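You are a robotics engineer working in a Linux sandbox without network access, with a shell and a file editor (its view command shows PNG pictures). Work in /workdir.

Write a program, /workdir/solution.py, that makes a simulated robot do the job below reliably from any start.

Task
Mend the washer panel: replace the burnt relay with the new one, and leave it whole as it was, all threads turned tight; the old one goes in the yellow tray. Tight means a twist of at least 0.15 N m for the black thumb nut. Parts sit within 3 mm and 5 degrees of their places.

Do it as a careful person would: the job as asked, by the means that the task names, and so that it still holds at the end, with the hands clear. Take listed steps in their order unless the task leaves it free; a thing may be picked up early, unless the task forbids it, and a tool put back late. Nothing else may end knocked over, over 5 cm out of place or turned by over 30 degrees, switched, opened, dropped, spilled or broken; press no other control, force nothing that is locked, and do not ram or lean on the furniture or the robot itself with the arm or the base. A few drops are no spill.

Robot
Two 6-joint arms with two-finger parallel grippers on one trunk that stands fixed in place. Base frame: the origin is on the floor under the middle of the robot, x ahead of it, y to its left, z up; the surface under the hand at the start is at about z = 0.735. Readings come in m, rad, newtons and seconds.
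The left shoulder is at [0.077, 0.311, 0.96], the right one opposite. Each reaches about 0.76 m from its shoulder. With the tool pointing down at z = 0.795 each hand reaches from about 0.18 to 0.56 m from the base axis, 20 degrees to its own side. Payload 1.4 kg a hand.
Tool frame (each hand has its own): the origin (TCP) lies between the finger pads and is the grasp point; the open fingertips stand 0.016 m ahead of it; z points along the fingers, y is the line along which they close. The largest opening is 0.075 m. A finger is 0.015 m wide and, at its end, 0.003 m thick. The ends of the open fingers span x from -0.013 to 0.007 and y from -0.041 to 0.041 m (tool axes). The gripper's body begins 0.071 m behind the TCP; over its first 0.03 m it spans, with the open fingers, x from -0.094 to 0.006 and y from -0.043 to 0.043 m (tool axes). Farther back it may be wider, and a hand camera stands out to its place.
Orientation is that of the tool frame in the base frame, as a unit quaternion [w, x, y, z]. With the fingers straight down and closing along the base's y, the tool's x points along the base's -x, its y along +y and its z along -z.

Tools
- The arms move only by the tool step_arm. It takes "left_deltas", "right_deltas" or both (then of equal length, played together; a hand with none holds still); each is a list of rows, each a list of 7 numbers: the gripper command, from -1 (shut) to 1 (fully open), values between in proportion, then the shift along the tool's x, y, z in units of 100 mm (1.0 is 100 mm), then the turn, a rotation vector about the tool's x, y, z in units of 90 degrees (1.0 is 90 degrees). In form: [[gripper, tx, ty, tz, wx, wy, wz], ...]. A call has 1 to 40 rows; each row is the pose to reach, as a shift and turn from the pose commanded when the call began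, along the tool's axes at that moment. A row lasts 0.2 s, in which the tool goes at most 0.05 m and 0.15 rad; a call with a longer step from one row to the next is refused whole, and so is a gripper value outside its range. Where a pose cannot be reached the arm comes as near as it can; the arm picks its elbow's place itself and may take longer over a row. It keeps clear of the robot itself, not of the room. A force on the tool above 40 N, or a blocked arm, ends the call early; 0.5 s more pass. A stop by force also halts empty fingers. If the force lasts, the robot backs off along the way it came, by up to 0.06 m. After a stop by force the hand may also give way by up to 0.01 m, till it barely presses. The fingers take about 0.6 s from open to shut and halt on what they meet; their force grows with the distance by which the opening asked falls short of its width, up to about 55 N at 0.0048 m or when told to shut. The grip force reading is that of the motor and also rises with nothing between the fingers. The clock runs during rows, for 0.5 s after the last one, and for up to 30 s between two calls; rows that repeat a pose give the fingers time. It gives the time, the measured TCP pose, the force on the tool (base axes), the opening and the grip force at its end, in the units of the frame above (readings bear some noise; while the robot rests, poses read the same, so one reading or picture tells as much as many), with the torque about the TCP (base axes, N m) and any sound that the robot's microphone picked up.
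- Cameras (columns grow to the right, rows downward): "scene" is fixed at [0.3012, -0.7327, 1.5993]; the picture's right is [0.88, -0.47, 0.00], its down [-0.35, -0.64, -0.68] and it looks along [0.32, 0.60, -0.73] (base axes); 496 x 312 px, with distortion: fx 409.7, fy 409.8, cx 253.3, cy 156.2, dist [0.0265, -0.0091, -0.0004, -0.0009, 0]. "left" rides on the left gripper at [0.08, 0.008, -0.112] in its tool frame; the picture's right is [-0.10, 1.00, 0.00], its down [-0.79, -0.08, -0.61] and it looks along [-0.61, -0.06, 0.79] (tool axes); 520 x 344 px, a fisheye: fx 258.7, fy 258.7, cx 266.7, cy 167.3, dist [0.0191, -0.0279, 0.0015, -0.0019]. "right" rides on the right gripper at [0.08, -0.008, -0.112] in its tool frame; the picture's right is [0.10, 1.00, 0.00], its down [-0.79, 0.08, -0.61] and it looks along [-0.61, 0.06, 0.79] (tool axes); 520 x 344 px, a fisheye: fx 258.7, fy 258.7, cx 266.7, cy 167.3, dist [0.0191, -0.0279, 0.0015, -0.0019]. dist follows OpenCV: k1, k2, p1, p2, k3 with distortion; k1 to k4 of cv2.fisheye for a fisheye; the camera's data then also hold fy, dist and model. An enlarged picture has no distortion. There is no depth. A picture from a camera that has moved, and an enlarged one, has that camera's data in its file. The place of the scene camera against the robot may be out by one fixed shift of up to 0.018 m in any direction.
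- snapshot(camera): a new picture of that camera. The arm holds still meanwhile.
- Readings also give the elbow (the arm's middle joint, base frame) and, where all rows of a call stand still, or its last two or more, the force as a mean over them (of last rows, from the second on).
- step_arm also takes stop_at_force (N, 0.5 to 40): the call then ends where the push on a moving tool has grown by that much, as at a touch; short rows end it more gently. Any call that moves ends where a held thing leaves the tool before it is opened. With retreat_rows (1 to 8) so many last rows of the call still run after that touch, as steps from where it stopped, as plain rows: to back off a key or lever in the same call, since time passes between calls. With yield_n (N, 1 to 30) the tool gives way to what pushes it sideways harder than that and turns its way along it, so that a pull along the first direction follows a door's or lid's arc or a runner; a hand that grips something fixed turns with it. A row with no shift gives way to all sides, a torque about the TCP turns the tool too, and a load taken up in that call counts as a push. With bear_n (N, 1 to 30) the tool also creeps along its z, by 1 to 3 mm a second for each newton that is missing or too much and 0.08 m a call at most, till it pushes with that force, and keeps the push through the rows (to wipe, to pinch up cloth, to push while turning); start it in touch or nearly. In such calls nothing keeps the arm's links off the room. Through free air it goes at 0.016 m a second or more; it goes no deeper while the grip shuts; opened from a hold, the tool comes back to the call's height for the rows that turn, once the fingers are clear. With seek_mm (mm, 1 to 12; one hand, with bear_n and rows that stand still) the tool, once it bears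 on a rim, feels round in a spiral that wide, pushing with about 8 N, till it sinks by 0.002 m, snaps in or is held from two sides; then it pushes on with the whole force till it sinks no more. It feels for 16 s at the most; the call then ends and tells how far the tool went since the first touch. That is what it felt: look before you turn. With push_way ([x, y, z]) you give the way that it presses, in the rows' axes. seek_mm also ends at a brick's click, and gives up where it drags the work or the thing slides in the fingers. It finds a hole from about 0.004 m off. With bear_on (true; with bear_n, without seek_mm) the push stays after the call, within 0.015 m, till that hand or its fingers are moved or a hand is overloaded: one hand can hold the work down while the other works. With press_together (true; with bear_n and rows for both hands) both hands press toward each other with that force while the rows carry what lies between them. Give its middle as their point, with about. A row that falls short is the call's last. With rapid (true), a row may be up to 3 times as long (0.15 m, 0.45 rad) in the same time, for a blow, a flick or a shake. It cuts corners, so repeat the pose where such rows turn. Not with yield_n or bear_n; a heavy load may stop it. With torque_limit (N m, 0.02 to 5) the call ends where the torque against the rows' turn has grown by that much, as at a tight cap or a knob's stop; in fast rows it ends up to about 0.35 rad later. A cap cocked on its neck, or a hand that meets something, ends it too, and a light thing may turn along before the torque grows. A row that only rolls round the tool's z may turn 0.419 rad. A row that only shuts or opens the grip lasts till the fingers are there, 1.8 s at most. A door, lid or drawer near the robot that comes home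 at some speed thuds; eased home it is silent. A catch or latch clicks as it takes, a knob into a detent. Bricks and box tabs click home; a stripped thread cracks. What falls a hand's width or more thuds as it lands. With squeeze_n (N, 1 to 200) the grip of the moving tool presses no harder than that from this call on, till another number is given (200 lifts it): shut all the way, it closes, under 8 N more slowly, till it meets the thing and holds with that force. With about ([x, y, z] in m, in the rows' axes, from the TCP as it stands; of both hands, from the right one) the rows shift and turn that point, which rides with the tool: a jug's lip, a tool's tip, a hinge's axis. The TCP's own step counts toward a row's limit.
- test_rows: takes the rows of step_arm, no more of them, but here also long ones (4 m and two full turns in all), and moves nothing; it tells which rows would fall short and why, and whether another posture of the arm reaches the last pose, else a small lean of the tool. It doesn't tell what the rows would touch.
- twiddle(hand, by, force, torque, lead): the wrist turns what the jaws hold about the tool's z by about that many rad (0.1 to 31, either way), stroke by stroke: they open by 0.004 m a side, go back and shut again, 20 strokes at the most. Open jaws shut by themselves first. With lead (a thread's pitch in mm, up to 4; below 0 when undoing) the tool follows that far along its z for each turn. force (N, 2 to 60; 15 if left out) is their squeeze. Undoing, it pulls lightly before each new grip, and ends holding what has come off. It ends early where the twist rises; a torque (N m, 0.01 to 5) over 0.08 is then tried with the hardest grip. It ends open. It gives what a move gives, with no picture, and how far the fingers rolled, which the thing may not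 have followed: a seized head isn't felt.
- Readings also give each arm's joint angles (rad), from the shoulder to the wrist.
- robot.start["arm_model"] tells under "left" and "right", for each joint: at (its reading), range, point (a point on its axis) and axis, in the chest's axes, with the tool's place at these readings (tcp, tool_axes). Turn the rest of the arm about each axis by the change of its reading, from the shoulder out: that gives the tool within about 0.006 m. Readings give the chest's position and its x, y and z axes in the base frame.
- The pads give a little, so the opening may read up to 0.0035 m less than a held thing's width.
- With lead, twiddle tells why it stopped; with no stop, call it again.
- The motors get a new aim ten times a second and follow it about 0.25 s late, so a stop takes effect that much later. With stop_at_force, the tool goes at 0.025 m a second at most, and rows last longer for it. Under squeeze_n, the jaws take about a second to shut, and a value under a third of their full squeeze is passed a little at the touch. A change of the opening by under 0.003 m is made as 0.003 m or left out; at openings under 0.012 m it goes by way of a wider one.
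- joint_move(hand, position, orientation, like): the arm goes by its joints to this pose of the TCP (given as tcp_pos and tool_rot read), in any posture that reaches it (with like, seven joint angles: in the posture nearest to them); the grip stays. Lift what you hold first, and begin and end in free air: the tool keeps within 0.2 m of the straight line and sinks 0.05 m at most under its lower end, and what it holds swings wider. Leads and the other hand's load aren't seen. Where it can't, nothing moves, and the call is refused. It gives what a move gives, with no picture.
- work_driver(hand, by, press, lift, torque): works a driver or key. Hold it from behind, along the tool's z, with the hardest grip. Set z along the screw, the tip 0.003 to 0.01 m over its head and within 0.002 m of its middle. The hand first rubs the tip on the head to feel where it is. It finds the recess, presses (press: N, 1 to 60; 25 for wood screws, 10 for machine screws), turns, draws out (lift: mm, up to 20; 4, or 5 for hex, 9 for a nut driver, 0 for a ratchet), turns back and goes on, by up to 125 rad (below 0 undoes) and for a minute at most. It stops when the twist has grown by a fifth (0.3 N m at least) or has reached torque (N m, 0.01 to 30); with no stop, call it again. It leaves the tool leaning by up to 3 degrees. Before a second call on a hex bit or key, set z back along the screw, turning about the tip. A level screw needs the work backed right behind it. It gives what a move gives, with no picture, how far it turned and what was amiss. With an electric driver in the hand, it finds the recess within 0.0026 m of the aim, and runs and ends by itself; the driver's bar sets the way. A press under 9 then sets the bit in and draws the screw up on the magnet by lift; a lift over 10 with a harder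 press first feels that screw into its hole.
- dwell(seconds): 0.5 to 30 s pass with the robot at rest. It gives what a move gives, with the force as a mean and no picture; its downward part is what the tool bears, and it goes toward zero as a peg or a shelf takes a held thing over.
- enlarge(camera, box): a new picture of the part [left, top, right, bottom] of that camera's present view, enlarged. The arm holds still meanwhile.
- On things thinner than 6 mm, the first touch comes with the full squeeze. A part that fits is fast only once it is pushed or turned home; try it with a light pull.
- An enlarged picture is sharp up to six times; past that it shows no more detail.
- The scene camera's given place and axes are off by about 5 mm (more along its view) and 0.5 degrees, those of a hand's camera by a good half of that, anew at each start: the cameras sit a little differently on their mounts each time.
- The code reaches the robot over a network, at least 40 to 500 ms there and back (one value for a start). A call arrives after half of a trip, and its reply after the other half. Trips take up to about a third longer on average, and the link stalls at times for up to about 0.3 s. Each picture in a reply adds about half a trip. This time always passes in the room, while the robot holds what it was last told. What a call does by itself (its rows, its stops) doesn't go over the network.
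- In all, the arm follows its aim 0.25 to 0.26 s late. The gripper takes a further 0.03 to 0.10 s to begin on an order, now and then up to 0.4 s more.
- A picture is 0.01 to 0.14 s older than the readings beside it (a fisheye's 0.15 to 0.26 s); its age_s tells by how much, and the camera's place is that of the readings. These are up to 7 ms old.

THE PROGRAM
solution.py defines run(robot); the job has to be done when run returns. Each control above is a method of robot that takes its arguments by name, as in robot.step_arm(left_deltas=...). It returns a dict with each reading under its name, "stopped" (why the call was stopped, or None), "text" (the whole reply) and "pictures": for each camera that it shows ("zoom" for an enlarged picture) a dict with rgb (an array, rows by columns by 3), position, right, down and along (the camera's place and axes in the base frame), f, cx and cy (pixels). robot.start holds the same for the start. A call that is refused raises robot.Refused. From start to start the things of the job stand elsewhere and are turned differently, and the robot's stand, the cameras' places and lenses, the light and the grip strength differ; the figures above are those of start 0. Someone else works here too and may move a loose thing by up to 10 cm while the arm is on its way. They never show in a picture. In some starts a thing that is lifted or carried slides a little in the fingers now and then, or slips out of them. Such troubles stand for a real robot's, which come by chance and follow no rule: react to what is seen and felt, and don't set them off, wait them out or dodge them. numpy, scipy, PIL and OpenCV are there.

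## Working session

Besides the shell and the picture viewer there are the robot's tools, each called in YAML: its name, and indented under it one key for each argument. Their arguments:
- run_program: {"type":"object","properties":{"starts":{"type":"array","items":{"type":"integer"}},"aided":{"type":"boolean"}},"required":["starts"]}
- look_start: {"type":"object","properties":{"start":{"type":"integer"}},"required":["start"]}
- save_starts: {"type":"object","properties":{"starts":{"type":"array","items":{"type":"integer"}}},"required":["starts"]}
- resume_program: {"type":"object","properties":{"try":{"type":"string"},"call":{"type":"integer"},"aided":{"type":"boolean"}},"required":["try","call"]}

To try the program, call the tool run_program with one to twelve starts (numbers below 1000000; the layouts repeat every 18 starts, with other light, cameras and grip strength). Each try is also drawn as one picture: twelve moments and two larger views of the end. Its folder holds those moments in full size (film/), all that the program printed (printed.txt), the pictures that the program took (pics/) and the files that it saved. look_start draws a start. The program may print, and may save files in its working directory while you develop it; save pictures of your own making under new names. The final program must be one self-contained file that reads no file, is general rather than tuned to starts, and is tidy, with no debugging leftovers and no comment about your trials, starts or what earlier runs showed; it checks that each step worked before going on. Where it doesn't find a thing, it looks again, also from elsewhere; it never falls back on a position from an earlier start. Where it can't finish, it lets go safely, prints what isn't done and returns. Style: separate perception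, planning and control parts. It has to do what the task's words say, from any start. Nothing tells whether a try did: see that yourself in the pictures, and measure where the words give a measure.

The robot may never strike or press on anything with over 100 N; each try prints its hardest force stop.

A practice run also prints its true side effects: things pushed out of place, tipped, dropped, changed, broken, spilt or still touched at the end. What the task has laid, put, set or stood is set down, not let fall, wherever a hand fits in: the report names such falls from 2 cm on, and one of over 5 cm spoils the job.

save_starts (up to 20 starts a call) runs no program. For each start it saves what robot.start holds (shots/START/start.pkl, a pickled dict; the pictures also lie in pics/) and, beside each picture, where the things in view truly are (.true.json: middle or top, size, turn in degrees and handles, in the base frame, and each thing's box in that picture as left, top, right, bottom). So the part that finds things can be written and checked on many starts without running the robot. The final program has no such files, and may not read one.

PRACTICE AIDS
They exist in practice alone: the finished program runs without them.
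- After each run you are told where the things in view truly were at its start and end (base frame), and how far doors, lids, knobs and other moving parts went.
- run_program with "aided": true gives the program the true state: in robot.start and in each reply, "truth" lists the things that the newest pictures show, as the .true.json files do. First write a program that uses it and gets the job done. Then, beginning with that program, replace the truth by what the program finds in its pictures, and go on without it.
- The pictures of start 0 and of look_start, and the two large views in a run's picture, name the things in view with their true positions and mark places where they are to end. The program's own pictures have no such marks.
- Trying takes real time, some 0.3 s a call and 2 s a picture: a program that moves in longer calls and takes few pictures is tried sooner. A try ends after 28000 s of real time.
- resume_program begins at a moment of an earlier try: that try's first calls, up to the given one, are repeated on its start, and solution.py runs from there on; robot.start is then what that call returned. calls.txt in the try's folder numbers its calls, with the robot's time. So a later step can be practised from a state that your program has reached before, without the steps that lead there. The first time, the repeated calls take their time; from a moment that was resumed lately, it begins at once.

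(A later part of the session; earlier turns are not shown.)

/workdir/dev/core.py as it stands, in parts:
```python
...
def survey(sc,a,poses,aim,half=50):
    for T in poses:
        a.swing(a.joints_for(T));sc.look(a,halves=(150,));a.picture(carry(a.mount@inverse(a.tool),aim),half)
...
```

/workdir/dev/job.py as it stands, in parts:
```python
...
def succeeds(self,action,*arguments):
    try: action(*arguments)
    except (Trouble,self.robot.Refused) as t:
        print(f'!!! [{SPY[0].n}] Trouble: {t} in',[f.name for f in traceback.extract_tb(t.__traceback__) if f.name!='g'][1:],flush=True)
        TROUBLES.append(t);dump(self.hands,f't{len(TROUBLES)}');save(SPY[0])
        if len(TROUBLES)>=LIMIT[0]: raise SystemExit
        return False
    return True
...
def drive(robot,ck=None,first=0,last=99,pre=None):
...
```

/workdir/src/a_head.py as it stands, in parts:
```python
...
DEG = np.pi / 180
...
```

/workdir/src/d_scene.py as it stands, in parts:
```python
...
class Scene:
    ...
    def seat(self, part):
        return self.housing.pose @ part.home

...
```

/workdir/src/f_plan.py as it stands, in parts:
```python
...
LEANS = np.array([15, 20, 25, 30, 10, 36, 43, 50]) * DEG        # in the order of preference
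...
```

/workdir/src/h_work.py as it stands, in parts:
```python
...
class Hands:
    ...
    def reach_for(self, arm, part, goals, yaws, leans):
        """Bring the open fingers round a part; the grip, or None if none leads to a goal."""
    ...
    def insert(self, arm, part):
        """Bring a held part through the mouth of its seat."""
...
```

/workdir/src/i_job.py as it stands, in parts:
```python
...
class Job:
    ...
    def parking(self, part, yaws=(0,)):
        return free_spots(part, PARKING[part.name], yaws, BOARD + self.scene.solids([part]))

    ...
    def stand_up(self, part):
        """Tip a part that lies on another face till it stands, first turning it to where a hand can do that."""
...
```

View /tmp/m.png

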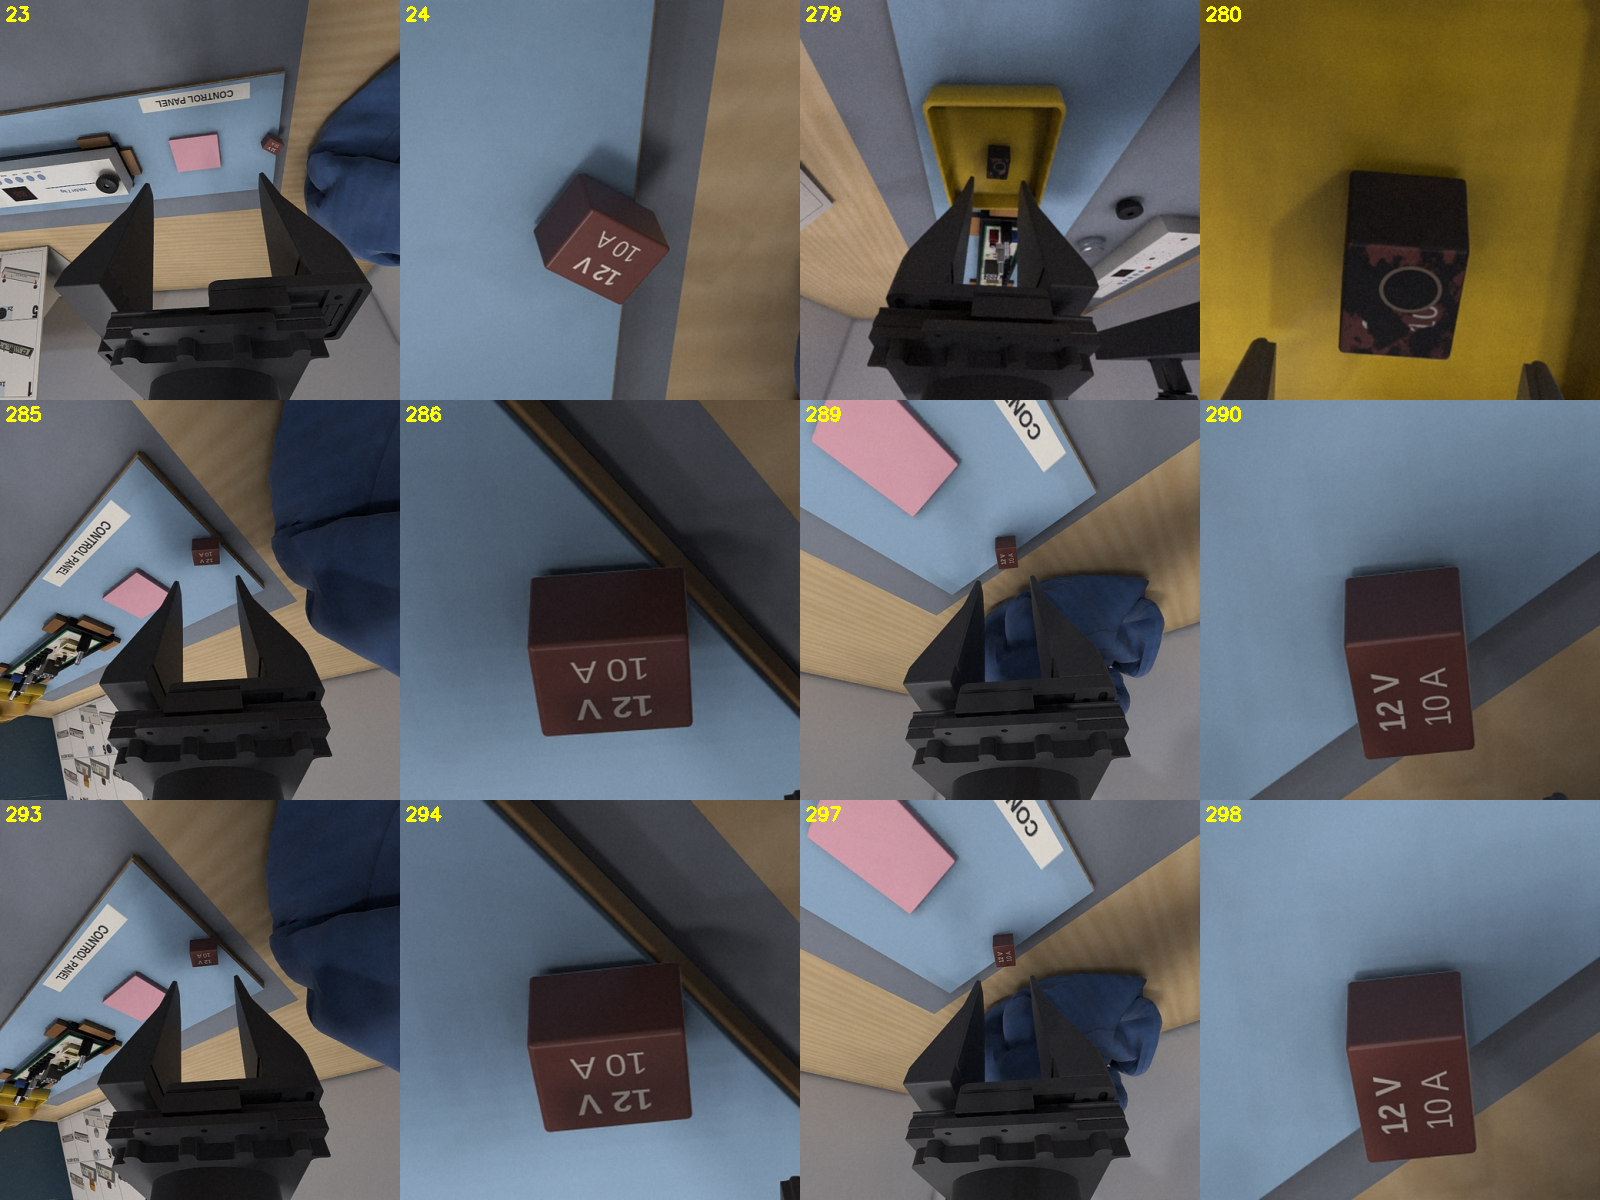

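```bash
cd /workdir; cat > solution.py <<'E'
import sys;sys.path.insert(0,'/workdir/dev')
from job import *
def probe(job):
    job.survey();p=job.scene.new_relay
    def go():
        job.stand_up(p)
        g=job.hands.reach_for(job.left,p,lambda:[job.scene.seat(p)],[0.0],LEANS)
        if g is None: g=job.hands.reach_for(job.left,p,lambda:job.parking(p,np.array([0,25,-25,50,-50])*DEG),None,LEANS)
        print('grip',g is not None)
    job.succeeds(go)
def run(robot): drive(robot,first=99,pre=probe)
E
ls runs/040_start142/pics | grep png | sed 's/_zoom.png//' | tr '\n' ' '
```

```text
000_left.png 000_right.png 000_scene.png 004 006 010 013 017 018 023 024 030 031 042 064 065 077 078 109 110 113 114 120 121 132 133 161 162 165 166 171 172 181 199 202 203 206 207 210 214 215 218 226 230 231 234 235 238 242 243 246 247 248 251 252 255 259 260 263 264 267 268 271 274 275 279 280 283 284 287 290 291 295 296 299 300 303 304 305 306 309 310 313 314 318 319 322 323 324 325 331 334 335 339 340 343 346 347 361 362 368 369 378 379 386 401 402 413 414 425 426 433 434 438 439 444 445 448 449 457 458 471 472 475 476 479 480 488 489 492 493 509 510 513 514 523 524 529 530 533 539 542 545 563 565 568 575 580 585 586 587 588 589 592 593 594 595 596 602 603 606 607 615 616 622 623 653 654 658 659 669 670 673 674 686 687 693 694 726 727 730 731 736 737 740 741 747 748 760 761 
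```

run_program:
  starts: [134,138]
  aided: true

```text
start 134: the program ran to its end; ended at 85 s after 43 calls; force stops 0; side effects: none; picture: runs/041_start134/film.png
truly, at the start (base frame, m): white fascia middle [0.48, 0.035, 0.768], turned -90.0 degrees; new relay middle [0.475, 0.36, 0.752], turned -125.0 degrees; black thumb nut middle [0.48, 0.157, 0.787], turned -90.0 degrees; black thumb nut middle [0.48, -0.087, 0.787], turned -90.0 degrees; programme knob middle [0.48, -0.031, 0.789], turned -90.0 degrees; scrap top [0.501, -0.181, 0.748], turned 95.0 degrees; yellow tray middle [0.501, -0.181, 0.755], turned 95.0 degrees; control panel housing middle [0.48, 0.035, 0.768], turned -90.0 degrees; panel kit board middle [0.48, 0.035, 0.743], turned -90.0 degrees; blue t-shirt middle [0.526, 0.517, 0.781], its own corners (two of the hem, then the upper outer ends) [[0.569, 0.615, 0.737], [0.55, 0.583, 0.736], [0.486, 0.614, 0.766], [0.5, 0.613, 0.739]], the middle of its top edge [0.505, 0.458, 0.814], 12% lying open; yellow towel middle [0.509, -0.437, 0.759], its own corners [[0.527, -0.353, 0.738], [0.583, -0.443, 0.74], [0.541, -0.587, 0.748], [0.532, -0.372, 0.775]], 24% lying open
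truly, at the end (base frame, m): white fascia middle [0.48, 0.035, 0.768], turned -90.0 degrees; new relay middle [0.475, 0.36, 0.752], turned -125.0 degrees; black thumb nut middle [0.48, 0.157, 0.787], turned -90.0 degrees; black thumb nut middle [0.48, -0.087, 0.787], turned -90.0 degrees; programme knob middle [0.48, -0.031, 0.789], turned -90.0 degrees; scrap top [0.501, -0.181, 0.748], turned 95.0 degrees; blue t-shirt middle [0.526, 0.517, 0.781], its own corners (two of the hem, then the upper outer ends) [[0.569, 0.615, 0.737], [0.55, 0.583, 0.736], [0.486, 0.614, 0.766], [0.5, 0.613, 0.739]], the middle of its top edge [0.505, 0.458, 0.814], 12% lying open; yellow towel middle [0.509, -0.437, 0.759], its own corners [[0.527, -0.353, 0.738], [0.583, -0.443, 0.74], [0.541, -0.587, 0.748], [0.532, -0.372, 0.775]], 24% lying open; yellow tray middle [0.501, -0.181, 0.755], turned 95.0 degrees; panel kit board middle [0.48, 0.035, 0.743], turned -90.0 degrees; control panel housing middle [0.48, 0.035, 0.768], turned -90.0 degrees
DONE step -1 ['the new relay could not be approached']

start 138: the program ran to its end; ended at 60 s after 34 calls; force stops 0; side effects: none; picture: runs/041_start138/film.png
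truly, at the start (base frame, m): white fascia middle [0.48, -0.015, 0.768], turned -90.0 degrees; new relay middle [0.385, 0.229, 0.743], turned 75.0 degrees; black thumb nut middle [0.48, 0.107, 0.787], turned -90.0 degrees; black thumb nut middle [0.48, -0.137, 0.787], turned -90.0 degrees; programme knob middle [0.48, -0.081, 0.789], turned -90.0 degrees; scrap top [0.458, -0.234, 0.748], turned 23.0 degrees; blue t-shirt middle [0.526, 0.467, 0.781], its own corners (two of the hem, then the upper outer ends) [[0.569, 0.565, 0.737], [0.55, 0.533, 0.736], [0.486, 0.564, 0.766], [0.5, 0.563, 0.739]], the middle of its top edge [0.505, 0.408, 0.814], 12% lying open; yellow towel middle [0.509, -0.487, 0.759], its own corners [[0.527, -0.403, 0.738], [0.583, -0.493, 0.74], [0.541, -0.637, 0.748], [0.532, -0.422, 0.775]], 24% lying open; yellow tray middle [0.458, -0.234, 0.755], turned 23.0 degrees; insulating tape middle [0.6, -0.74, 0.969], turned 0.0 degrees
truly, at the end (base frame, m): white fascia middle [0.48, -0.015, 0.768], turned -90.0 degrees; new relay middle [0.385, 0.229, 0.743], turned 75.0 degrees; black thumb nut middle [0.48, 0.107, 0.787], turned -90.0 degrees; black thumb nut middle [0.48, -0.137, 0.787], turned -90.0 degrees; programme knob middle [0.48, -0.081, 0.789], turned -90.0 degrees; scrap top [0.458, -0.234, 0.748], turned 23.0 degrees; yellow tray middle [0.458, -0.234, 0.755], turned 23.0 degrees; panel kit board middle [0.48, -0.015, 0.743], turned -90.0 degrees; control panel housing middle [0.48, -0.015, 0.768], turned -90.0 degrees; blue t-shirt middle [0.526, 0.467, 0.781], its own corners (two of the hem, then the upper outer ends) [[0.569, 0.565, 0.737], [0.55, 0.533, 0.736], [0.486, 0.564, 0.766], [0.5, 0.563, 0.739]], the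 middle of its top edge [0.505, 0.408, 0.814], 12% lying open; yellow towel middle [0.509, -0.487, 0.759], its own corners [[0.527, -0.403, 0.738], [0.583, -0.493, 0.74], [0.541, -0.637, 0.748], [0.532, -0.422, 0.775]], 24% lying open
DONE step -1 []
```

View /workdir/runs/040_start142/film.png

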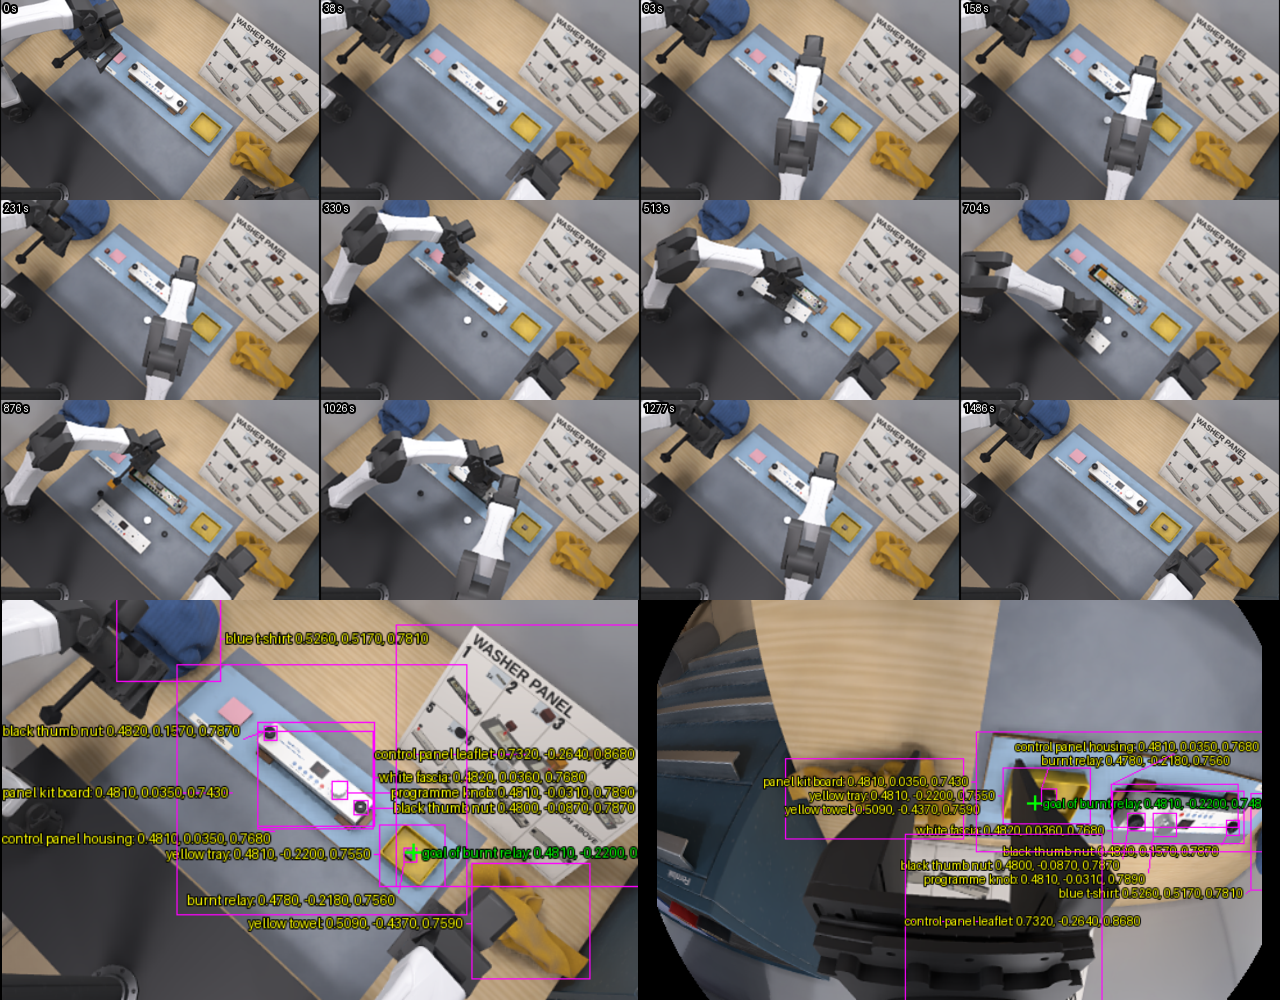

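```bash
cd /workdir; ls; wc -l src/*; cat runs/041_start134/dev.txt | head -80
```

```text
__pycache__
dev
pics
runs
shots
solution.py
src
start0
tools
   106 src/a_head.py
   133 src/b_shapes.py
   288 src/c_edges.py
   302 src/d_scene.py
   126 src/e_model.py
   171 src/f_plan.py
   255 src/g_arm.py
   426 src/h_work.py
   237 src/i_job.py
  2044 total
  mount left True [-2.  -1.6  1.8  0.9 -0.  -2.9]
  [5] look l n=295 s=0.99 [-4.6 -2.6 -0.2 10.8 -6.7 32.3] 
  mount right True [-1.5 -0.3 -0.1  0.1 -0.  -0.3]
  [10] look r n=234 s=0.97 [ -6.5   4.3   1.7 -19.6 -30.9   6.2] 
  [13] look r n=225 s=0.93 [-14.6   3.1   1.    7.3  -2.4  -0.4] 
     spot tray True (array([  22.1, -216.1,    8.7]), 5) true ([21.0, -216.0, 9.0], -175.0, 0)
  [18] look l n=336 s=0.95 [-7.5 -3.3  2.3 -9.5 -4.4  3. ] 
     spot new relay True (array([ -5.9, 326.2,  10.1]), -34) true ([-5.0, 325.0, 8.0], -35.0, 0)
  [22] look l n=249 s=0.95 [ 0.7 -0.2  0.3 -2.9  3.4  3.8] 
     spot new relay True (array([ -6.6, 326.2,  11.8]), 145) true ([-5.0, 325.0, 8.0], -35.0, 0)
  [26] look l n=125 s=0.86 [ 0.8 -2.1 -0.6 -6.   9.8 -0.3] 
     spot new relay True (array([ -5.4, 325.7,   9.9]), -35) true ([-5.0, 325.0, 8.0], -35.0, 0)
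  [30] look l n=257 s=0.95 [-0.   1.1  0.5 -0.4 -2.5  0.2] 
     spot new relay True (array([ -6.5, 326.5,  11.4]), 145) true ([-5.0, 325.0, 8.0], -35.0, 0)
  [34] look l n=122 s=0.89 [ 0.6 -1.3 -0.5 -3.4  5.9 -0.3] 
     spot new relay True (array([ -5.4, 325.7,   9.9]), -35) true ([-5.0, 325.0, 8.0], -35.0, 0)
  [38] look l n=250 s=0.93 [-0.1  1.1  0.3 -1.8 -1.8 -0.6] 
     spot new relay True (array([ -5.4, 325.6,   9.8]), 145) true ([-5.0, 325.0, 8.0], -35.0, 0)
  [42] look l n=132 s=0.88 [ 0.5 -0.8 -0.1 -2.4  3.8  0.7] 
     spot new relay True (array([ -5.5, 325.7,  10.2]), -35) true ([-5.0, 325.0, 8.0], -35.0, 0)
!!! [43] Trouble: the new relay could not be approached in ['go', 'reach_for']
== checkpoint t1 call 43 t=84.7
DONE
```

```bash
cd /workdir; cat src/d_scene.py
```

```text
# ======================================================================================
# Perception: what is where
# ======================================================================================

class Part:
    """A loose thing. Its pose is in the board's frame, or in the tool's while a hand holds it.

    It looks the same after a turn by period, and the fingertips take it at the height hold.
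    Home is its seat in the housing. Let down there from the height clear, it first meets the
    seat at the height mouth, and it has gone in once it is lower than depth. Lengths are given in mm.
    It is fitted while it is in its seat, and fast while a push fit holds it there.
    """

    def __init__(self, name, shape, period, hold=0, squeeze=0, home=None, clear=0, mouth=0, depth=0):
        self.name, self.shape, self.period, self.squeeze = name, shape, period, squeeze
        self.handle, self.clear, self.mouth, self.depth = UP * hold * MM, clear * MM, mouth * MM, depth * MM
        self.pose = self.home = None if home is None else upright(np.array(home) * MM)
        self.fitted, self.fast = home is not None, False
        self.hand = None
        self.lay(STANDING)

    def lay(self, rest):
        """Take the part to rest on a certain face. Its pose is then that of its shape so turned."""
        self.rest, self.solids, self.hold = rest, placed(self.shape, rest), carry(rest, self.handle)[2]
        self.size = np.ptp(np.vstack([solid.points for solid in self.solids]), axis=0)

    @property
    def standing(self):
        return np.allclose(self.rest, STANDING)

    def where(self):
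        return self.hand.tool @ self.pose if self.hand else self.pose


class View:
    """Pictures from one pose of a hand camera."""

    def __init__(self, arm, pictures):
        self.arm, self.pictures = arm, pictures

    @property
    def board(self):
        """The board's frame in the camera's."""
        return self.arm.mount @ inverse(self.arm.tool)

    @property
    def up(self):
        return self.board[:3, 2]


class Scene:
    def __init__(self, arms):
        self.arms = arms
        self.housing = Part('housing', HOUSING, 2 * np.pi, home=(0, 0, 0))
        self.fascia = Part('fascia', FASCIA, 2 * np.pi, 8, 35, (0, 0, 21), 66, 36, 22.5)
        self.knob = Part('knob', KNOB, 0, 7, 50, (0, SHAFT_Y, 45), 69, 57, 48.5)
        self.left_nut = Part('left nut', NUT, 0, 7, 30, (0, STUD_Y, 45), 69, 57, 54)
        self.right_nut = Part('right nut', NUT, 0, 7, 30, (0, -STUD_Y, 45), 69, 57, 54)
        self.hood = Part('hood', HOOD, np.pi, 11, 18, (0, SOCKET_Y, 17), 45, 24.5, 18.5)
        self.old_relay = Part('burnt relay', OLD_RELAY, np.pi, 10, 50, (0, SOCKET_Y, 19), 36, 24)
        self.new_relay = Part('new relay', NEW_RELAY, np.pi, 10, 50, (0, SOCKET_Y, 19), 36, 24, 21.3)
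        self.new_relay.pose, self.new_relay.fitted = None, False
        self.knob.fast = self.old_relay.fast = True
        self.tray = Part('tray', TRAY, np.pi)
        self.parts = [self.housing, self.fascia, self.knob, self.left_nut, self.right_nut, self.hood,
                      self.old_relay, self.new_relay, self.tray]

    def seat(self, part):
        return self.housing.pose @ part.home

    def solids(self, without=()):
        """The solids of the parts whose poses are known."""
        return [solid for part in self.parts if part not in without and part.pose is not None
                for solid in placed(part.solids, part.where())]

    def backdrop(self, view, without=(), board=BOARD):
        """The hands, the board and all parts but some, in the camera's frame."""
        hands = [solid for arm in self.arms for solid in placed(gripper(arm.opening), arm.tool)]
        return placed(hands + board + self.solids(without), view.board)

    def floor(self, place, part):
        """The height of what a loose part would stand on at a place."""
        bases = [self.fascia] * self.fascia.fitted + [self.tray] * (self.tray.pose is not None and part is not self.tray)
        solids = BOARD + [base.solids[0].moved(base.pose) for base in bases]
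        tops = [solid.points[:, 2].max() for solid in solids]
        return max([0.0] + [top for solid, top in zip(solids, tops) if solid.distance(np.r_[place[:2], top]) < 1e-6])

    def lose(self, part):
        """A part is no longer where it was taken to be; the search for it will begin below that place."""
        part.fitted = False
        part.pose = upright([*part.pose[:2, 3], self.floor(part.pose[:3, 3], part)], yaw_of(part.pose))

    # ---- where the hand is

    def look(self, arm, aim, halves):
        """Take pictures about a place and learn from them where the hand is."""
        arm.settle()
        aim = carry(arm.mount @ inverse(arm.tool), aim)
        view = View(arm, [arm.picture(aim, half) for half in halves])
        view.placed = self.place_hand(view)
        return view

    def panel(self):
        """The housing has some play in its nest, and the fascia on its pins."""
        return [self.housing] + [self.fascia] * self.fascia.fitted

    def match_board(self, view, guess, place, turn, reaches, step=7.0):
        """Match the board and the panel on it, from a guess that may be off by so much."""
        panel = self.panel()
        return fit_shape(view.pictures, BOARD, guess, self.backdrop(view, panel, []), view.up, [place] * 3 + [turn] * 3,
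                         reaches, view.arm.tool, step, [placed(part.solids, part.home) for part in panel])

    def place_hand(self, view):
        place, turn = view.arm.calibration.doubt()
        best = self.match_board(view, view.board, 3 * place, 3 * turn, (10, 6, 4, 3))
        if best.share < 0.7:
            marks = BOARD + [solid for part in self.panel() for solid in placed(part.solids, part.home)]
            tilt, roll = np.arange(-9, 9.1, 0.75) * DEG, np.arange(-8, 8.1, 2) * DEG
            other = self.best_of(view, sweep(view.pictures[0], marks, [view.board], self.backdrop(view, self.panel(), []),
                                             view.up, pose(None, [0, 0.03, -0.06]), [0, 0, 0, tilt, tilt, roll], keep=4))
            if other.share > max(0.6, best.share + 0.1) and other.count > 150:
                best = other
                view.arm.calibration.loosen()
        return self.adopt(view, best)

    def best_of(self, view, guesses):
        """The best match of the board from rough guesses."""
        wide, matches = View(view.arm, view.pictures[:1]), []
        for guess in guesses:
            rough = self.match_board(wide, guess, 0.02, 0.1, (16, 12, 8, 6), 10)
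            matches.append(self.match_board(view, rough.pose, 0.01, 0.05, (7, 4, 3)))
        return max(matches, key=lambda match: match.share * np.sqrt(match.count))

    def adopt(self, view, match):
        """Correct the poses of the hand and the panel by a match of the board, if it is a good one."""
        if match.share < 0.55 or match.count < 100:
            return False
        arm, before = view.arm, self.housing.pose
        seen, spread = inverse(match.pose) @ arm.mount, match.spread[:6, :6]
        axes = np.kron(np.eye(2), seen[:3, :3])
        arm.calibration.learn(seen, axes @ spread @ axes.T)
        slides = match.slides + match.spread[6:, :6] @ np.linalg.solve(spread, axes.T @ gap(seen, arm.tool))
        for part, slide in zip(self.panel(), slid(slides)):
            part.pose = slide @ part.home
        for part in self.parts:
            if part.fitted and part not in self.panel():
                part.pose = self.housing.pose @ inverse(before) @ part.pose
        return True

    def find_board(self, arm, aim):
        """Find the panel with nothing but a rough idea of where the board lies."""
        arm.settle()
        view = View(arm, [arm.picture(carry(arm.mount @ inverse(arm.tool), aim), 165)])
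        spots = self.candidates(self.fascia, view, np.zeros(3), 0.3, np.arange(-12, 12.1, 3) * DEG, 3, 0.021, self.parts)
        for spot in spots:
            trial, before = spot @ inverse(self.fascia.pose), arm.calibration.base
            arm.calibration.base = inverse(trial) @ before
            match = self.best_of(view, [view.board @ pose(None, [0, y * MM, 0]) for y in (0, -10, 10, -20, 20, -35, 35)])
            if match.share > 0.65 and match.count > 200:
                return self.adopt(view, match)
            arm.calibration.base = before
        return False

    @staticmethod
    def mount_camera(arm):
        """Find the fingers in the picture, to know just where the camera sits on the hand."""
        picture = arm.picture(arm.mount[:3, 3], 85)
        solids, shifts = gripper(arm.opening), np.arange(-9, 9.1, 1) * MM
        guess = sweep(picture, solids, [arm.mount], [], UP, pose(), [shifts, shifts, shifts[::2], 0, 0, 0], step=5)[0]
        match = fit_shape([picture], solids, guess, [], UP, [0.005] * 3 + [0.002, 0.0005, 0.004], step=3)
        if match.share > 0.6:
            arm.mount = match.pose
        return match.share > 0.6

    # ---- where a part is

    def measure(self, part, view, T, freedom, reaches=(10, 6, 4, 3)):
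        """Match a part near the pose T; the result is in the board's frame."""
        board = view.board
        match = fit_shape(view.pictures[::-1], part.solids, board @ T, self.backdrop(view, [part]), view.up,
                          freedom, reaches, step=4.0)
        match.pose = inverse(board) @ match.pose
        return match

    def refit(self, part, view, freedom):
        """Correct the pose of a held part, which may have slid in the fingers."""
        match = self.measure(part, view, part.where(), freedom)
        if match.share < 0.75:
            board, slides = view.board, np.arange(-9, 9.1, 1.5) * MM
            guess = sweep(view.pictures[-1], part.solids, [board @ part.where()], self.backdrop(view, [part]), view.up,
                          board @ part.hand.tool, [slides, 0, slides, 0, np.arange(-20, 21, 2.5) * DEG, 0], blur=4)[0]
            other = self.measure(part, view, inverse(board) @ guess, freedom)
            match = other if other.share > match.share + 0.15 else match
        if match.share > 0.5 and match.count > 15:
            part.pose = inverse(part.hand.tool) @ match.pose

    def offset(self, part, view):
        """How far a part on the panel is from its seat, as a nudge; None if it is not seen there."""
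        seat, matches = self.seat(part), []
        for rise in (0, 3 * MM, 6 * MM):
            matches.append(self.measure(part, view, shifted(seat, UP * rise),
                                        [0.6 * MM, 0.6 * MM, 3 * MM, 0.03, 0.03, 0.02 if part.period else 1e-5]))
        best = max(matches, key=lambda match: match.share)
        return gap(best.pose, seat) if best.share > 0.5 and best.count > 15 else None

    def candidates(self, part, view, centre, radius, yaws, keep, floor, without):
        """Poses at which a patch of the part's colour and outline shows that nothing else accounts for."""
        picture, others = view.pictures[0], self.backdrop(view, without)
        cell, body = max(1.2 * MM, part.size[1] / 100), part.solids[0]
        marks = np.arange(-radius, radius, cell)
        grid = np.stack(np.meshgrid(centre[0] + marks, centre[1] + marks, [floor + part.size[2]], indexing='ij'), -1)[:, :, 0]
        points = carry(view.board, grid)
        pixels = picture.pixels(points)
        shown = ((pixels > 0) & (pixels < picture.size - 1)).all(2) & (points[..., 2] > 0.03)
        seen = picture.colours(pixels) * white_balance(picture, others, view.up)
        if body.shiny:
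            score = circles(seen, 0.47 * part.size[0] / cell) * shown
            turn = np.zeros(score.shape)
        else:
            _, which, normal = cast(others, picture.rays(pixels.reshape(-1, 2)))
            usual = likeness(seen, shade(others, which, normal, view.up).reshape(seen.shape))
            alike = shown * likeness(seen, body.colour)
            score, turn = blobs(np.float32(alike / (alike + cv2.dilate(usual, np.ones((3, 3))) + 0.2)),
                                body.points[:, :2] / cell, yaws)
        return [upright(grid[at] - UP * part.size[2], turn[at]) for at in peaks(score, keep)]

    def spot(self, part, view, centre, radius):
        """Find a loose part within a radius of a place."""
        floor, gains = self.floor(centre, part), white_balance(view.pictures[0], self.backdrop(view), view.up)
        yaws = (0 if part.pose is None else yaw_of(part.pose)) + np.arange(-90, 90, 5) * DEG * (part.period > 0)
        mark, best = 0.6, None
        for T in self.candidates(part, view, centre, radius + part.size[1], np.unique(yaws), 4, floor, [part]):
            aim = carry(view.board @ T, UP * part.size[2] / 2)
            half = int(view.arm.camera_data['f'] * (part.size[1] * 0.7 + 0.012) / np.linalg.norm(aim))
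            close = View(view.arm, [view.arm.picture(aim, max(half, 35))] if half < 130 else view.pictures[:1])
            match = self.stand(part, close, T)
            if match.count <= 25 or not self.colour_fits(part, close, match.pose, gains):
                continue
            worth, rest, T = self.read_relay(part, close, match.pose) if part is self.new_relay \
                else (match.share, part.rest, self.same_way_round(part, match.pose))
            if worth > mark:
                mark, best = worth, (rest, upright(T[:3, 3], yaw_of(T)))
            if mark > 0.7:
                break
        if best is not None:
            part.lay(best[0])
            part.pose = best[1]
        return best is not None

    def stand(self, part, view, T):
        """The best match of a part that shows about where it would at T, on whatever lies there."""
        picture, board, others = view.pictures[0], view.board, self.backdrop(view, [part])
        sight = T[:3, 3] + UP * part.size[2] - inverse(board)[:3, 3]
        blur, small = max(2.5, MM * picture.f / np.linalg.norm(sight)), part.size[1] < FULL_OPENING
        across, along = (np.arange(-count, count + 1) * 1.5 * MM for count in ((9, 9) if small else (16, 45)))
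        turns = np.arange(-90, 90, 15) * DEG if part.period and small else [0]
        matches = []
        for height in {self.floor(T[:3, 3] + 0.01 * level(k * np.pi / 2), part) for k in range(4)}:
            guess = board @ shifted(T, sight * (height - T[2, 3]) / sight[2])
            guess = sweep(picture, part.solids, [guess @ upright([0, 0, 0], turn) for turn in turns], others, view.up,
                          guess, [across, along, 0, 0, 0, np.array([0, -5, 5]) * DEG if part.period else 0],
                          step=2 * blur, blur=blur)[0]
            matches.append(self.measure(part, view, inverse(board) @ guess,
                                        [0.004, 0.004, 0.0005, 0.002, 0.002, 0.1 if part.period else 1e-5], (14, 9, 6, 5)))
        grounded = [abs(match.pose[2, 3] - self.floor(match.pose[:3, 3], part)) < 3 * MM for match in matches]
        return matches[np.argmax([match.share for match in matches] + 0.15 * np.array(grounded))]

    def colour_fits(self, part, view, T, gains):
        """Whether what shows of a part at T has its colour, in the light or in the shade."""
        picture, body = view.pictures[0], part.solids[0]
        top = body.frame() * [1, 1, 0]
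        points = carry(view.board @ T, np.vstack([top * s + UP * body.points[:, 2].max() for s in (0.4, 0.6, 0.8)]))
        pixels = picture.pixels(points)
        shown = cast(self.backdrop(view, [part]), picture.rays(pixels))[0] > points[:, 2]
        if body.shiny or not shown.any():
            return body.shiny
        seen = picture.colours(pixels[None])[0][shown] * gains
        return np.median(np.maximum(likeness(seen, body.colour), likeness(seen, 0.7 * body.colour))) > 0.1

    @staticmethod
    def same_way_round(part, T):
        """Of a part's two look-alike poses, the one nearer to its last."""
        flip = part.period == np.pi and part.pose is not None and abs(yaw_of(inverse(part.pose) @ T)) > np.pi / 2
        return T @ upright([0, 0, 0], np.pi * flip)

    def read_relay(self, relay, view, T):
        """The relay's body is nearly a cube, so its print and its pins tell which way it lies: a mark, the rest, the pose."""
        picture, others, before, found = view.pictures[0], self.backdrop(view, [relay]), relay.rest, []
        for rest in sorted(RELAY_RESTS, key=lambda rest: not np.allclose(rest, before)):
            relay.lay(rest)
            guess = self.same_way_round(relay, self.stand(relay, view, T).pose)
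            for quarters in range(4):
                match = self.measure(relay, view, guess @ upright([0, 0, 0], quarters * np.pi / 2),
                                     [0.002, 0.002, 0.0005, 0.002, 0.002, 0.05], (8, 6, 5))
                marks = relay_marks(picture, view.board @ match.pose @ rest, others)
                found.append((match.share + 0.8 * marks + 0.05 * (not found) if match.share > 0.6 else 0, rest, match.pose))
            worth, rest, best = max(found, key=lambda entry: entry[0])
            if worth > 1.1:
                break
        relay.lay(before)
        flip = rest is STANDING and not lettering_upright(picture, view.board @ best)
        return worth, rest, best @ upright([0, 0, 0], np.pi * flip)
```

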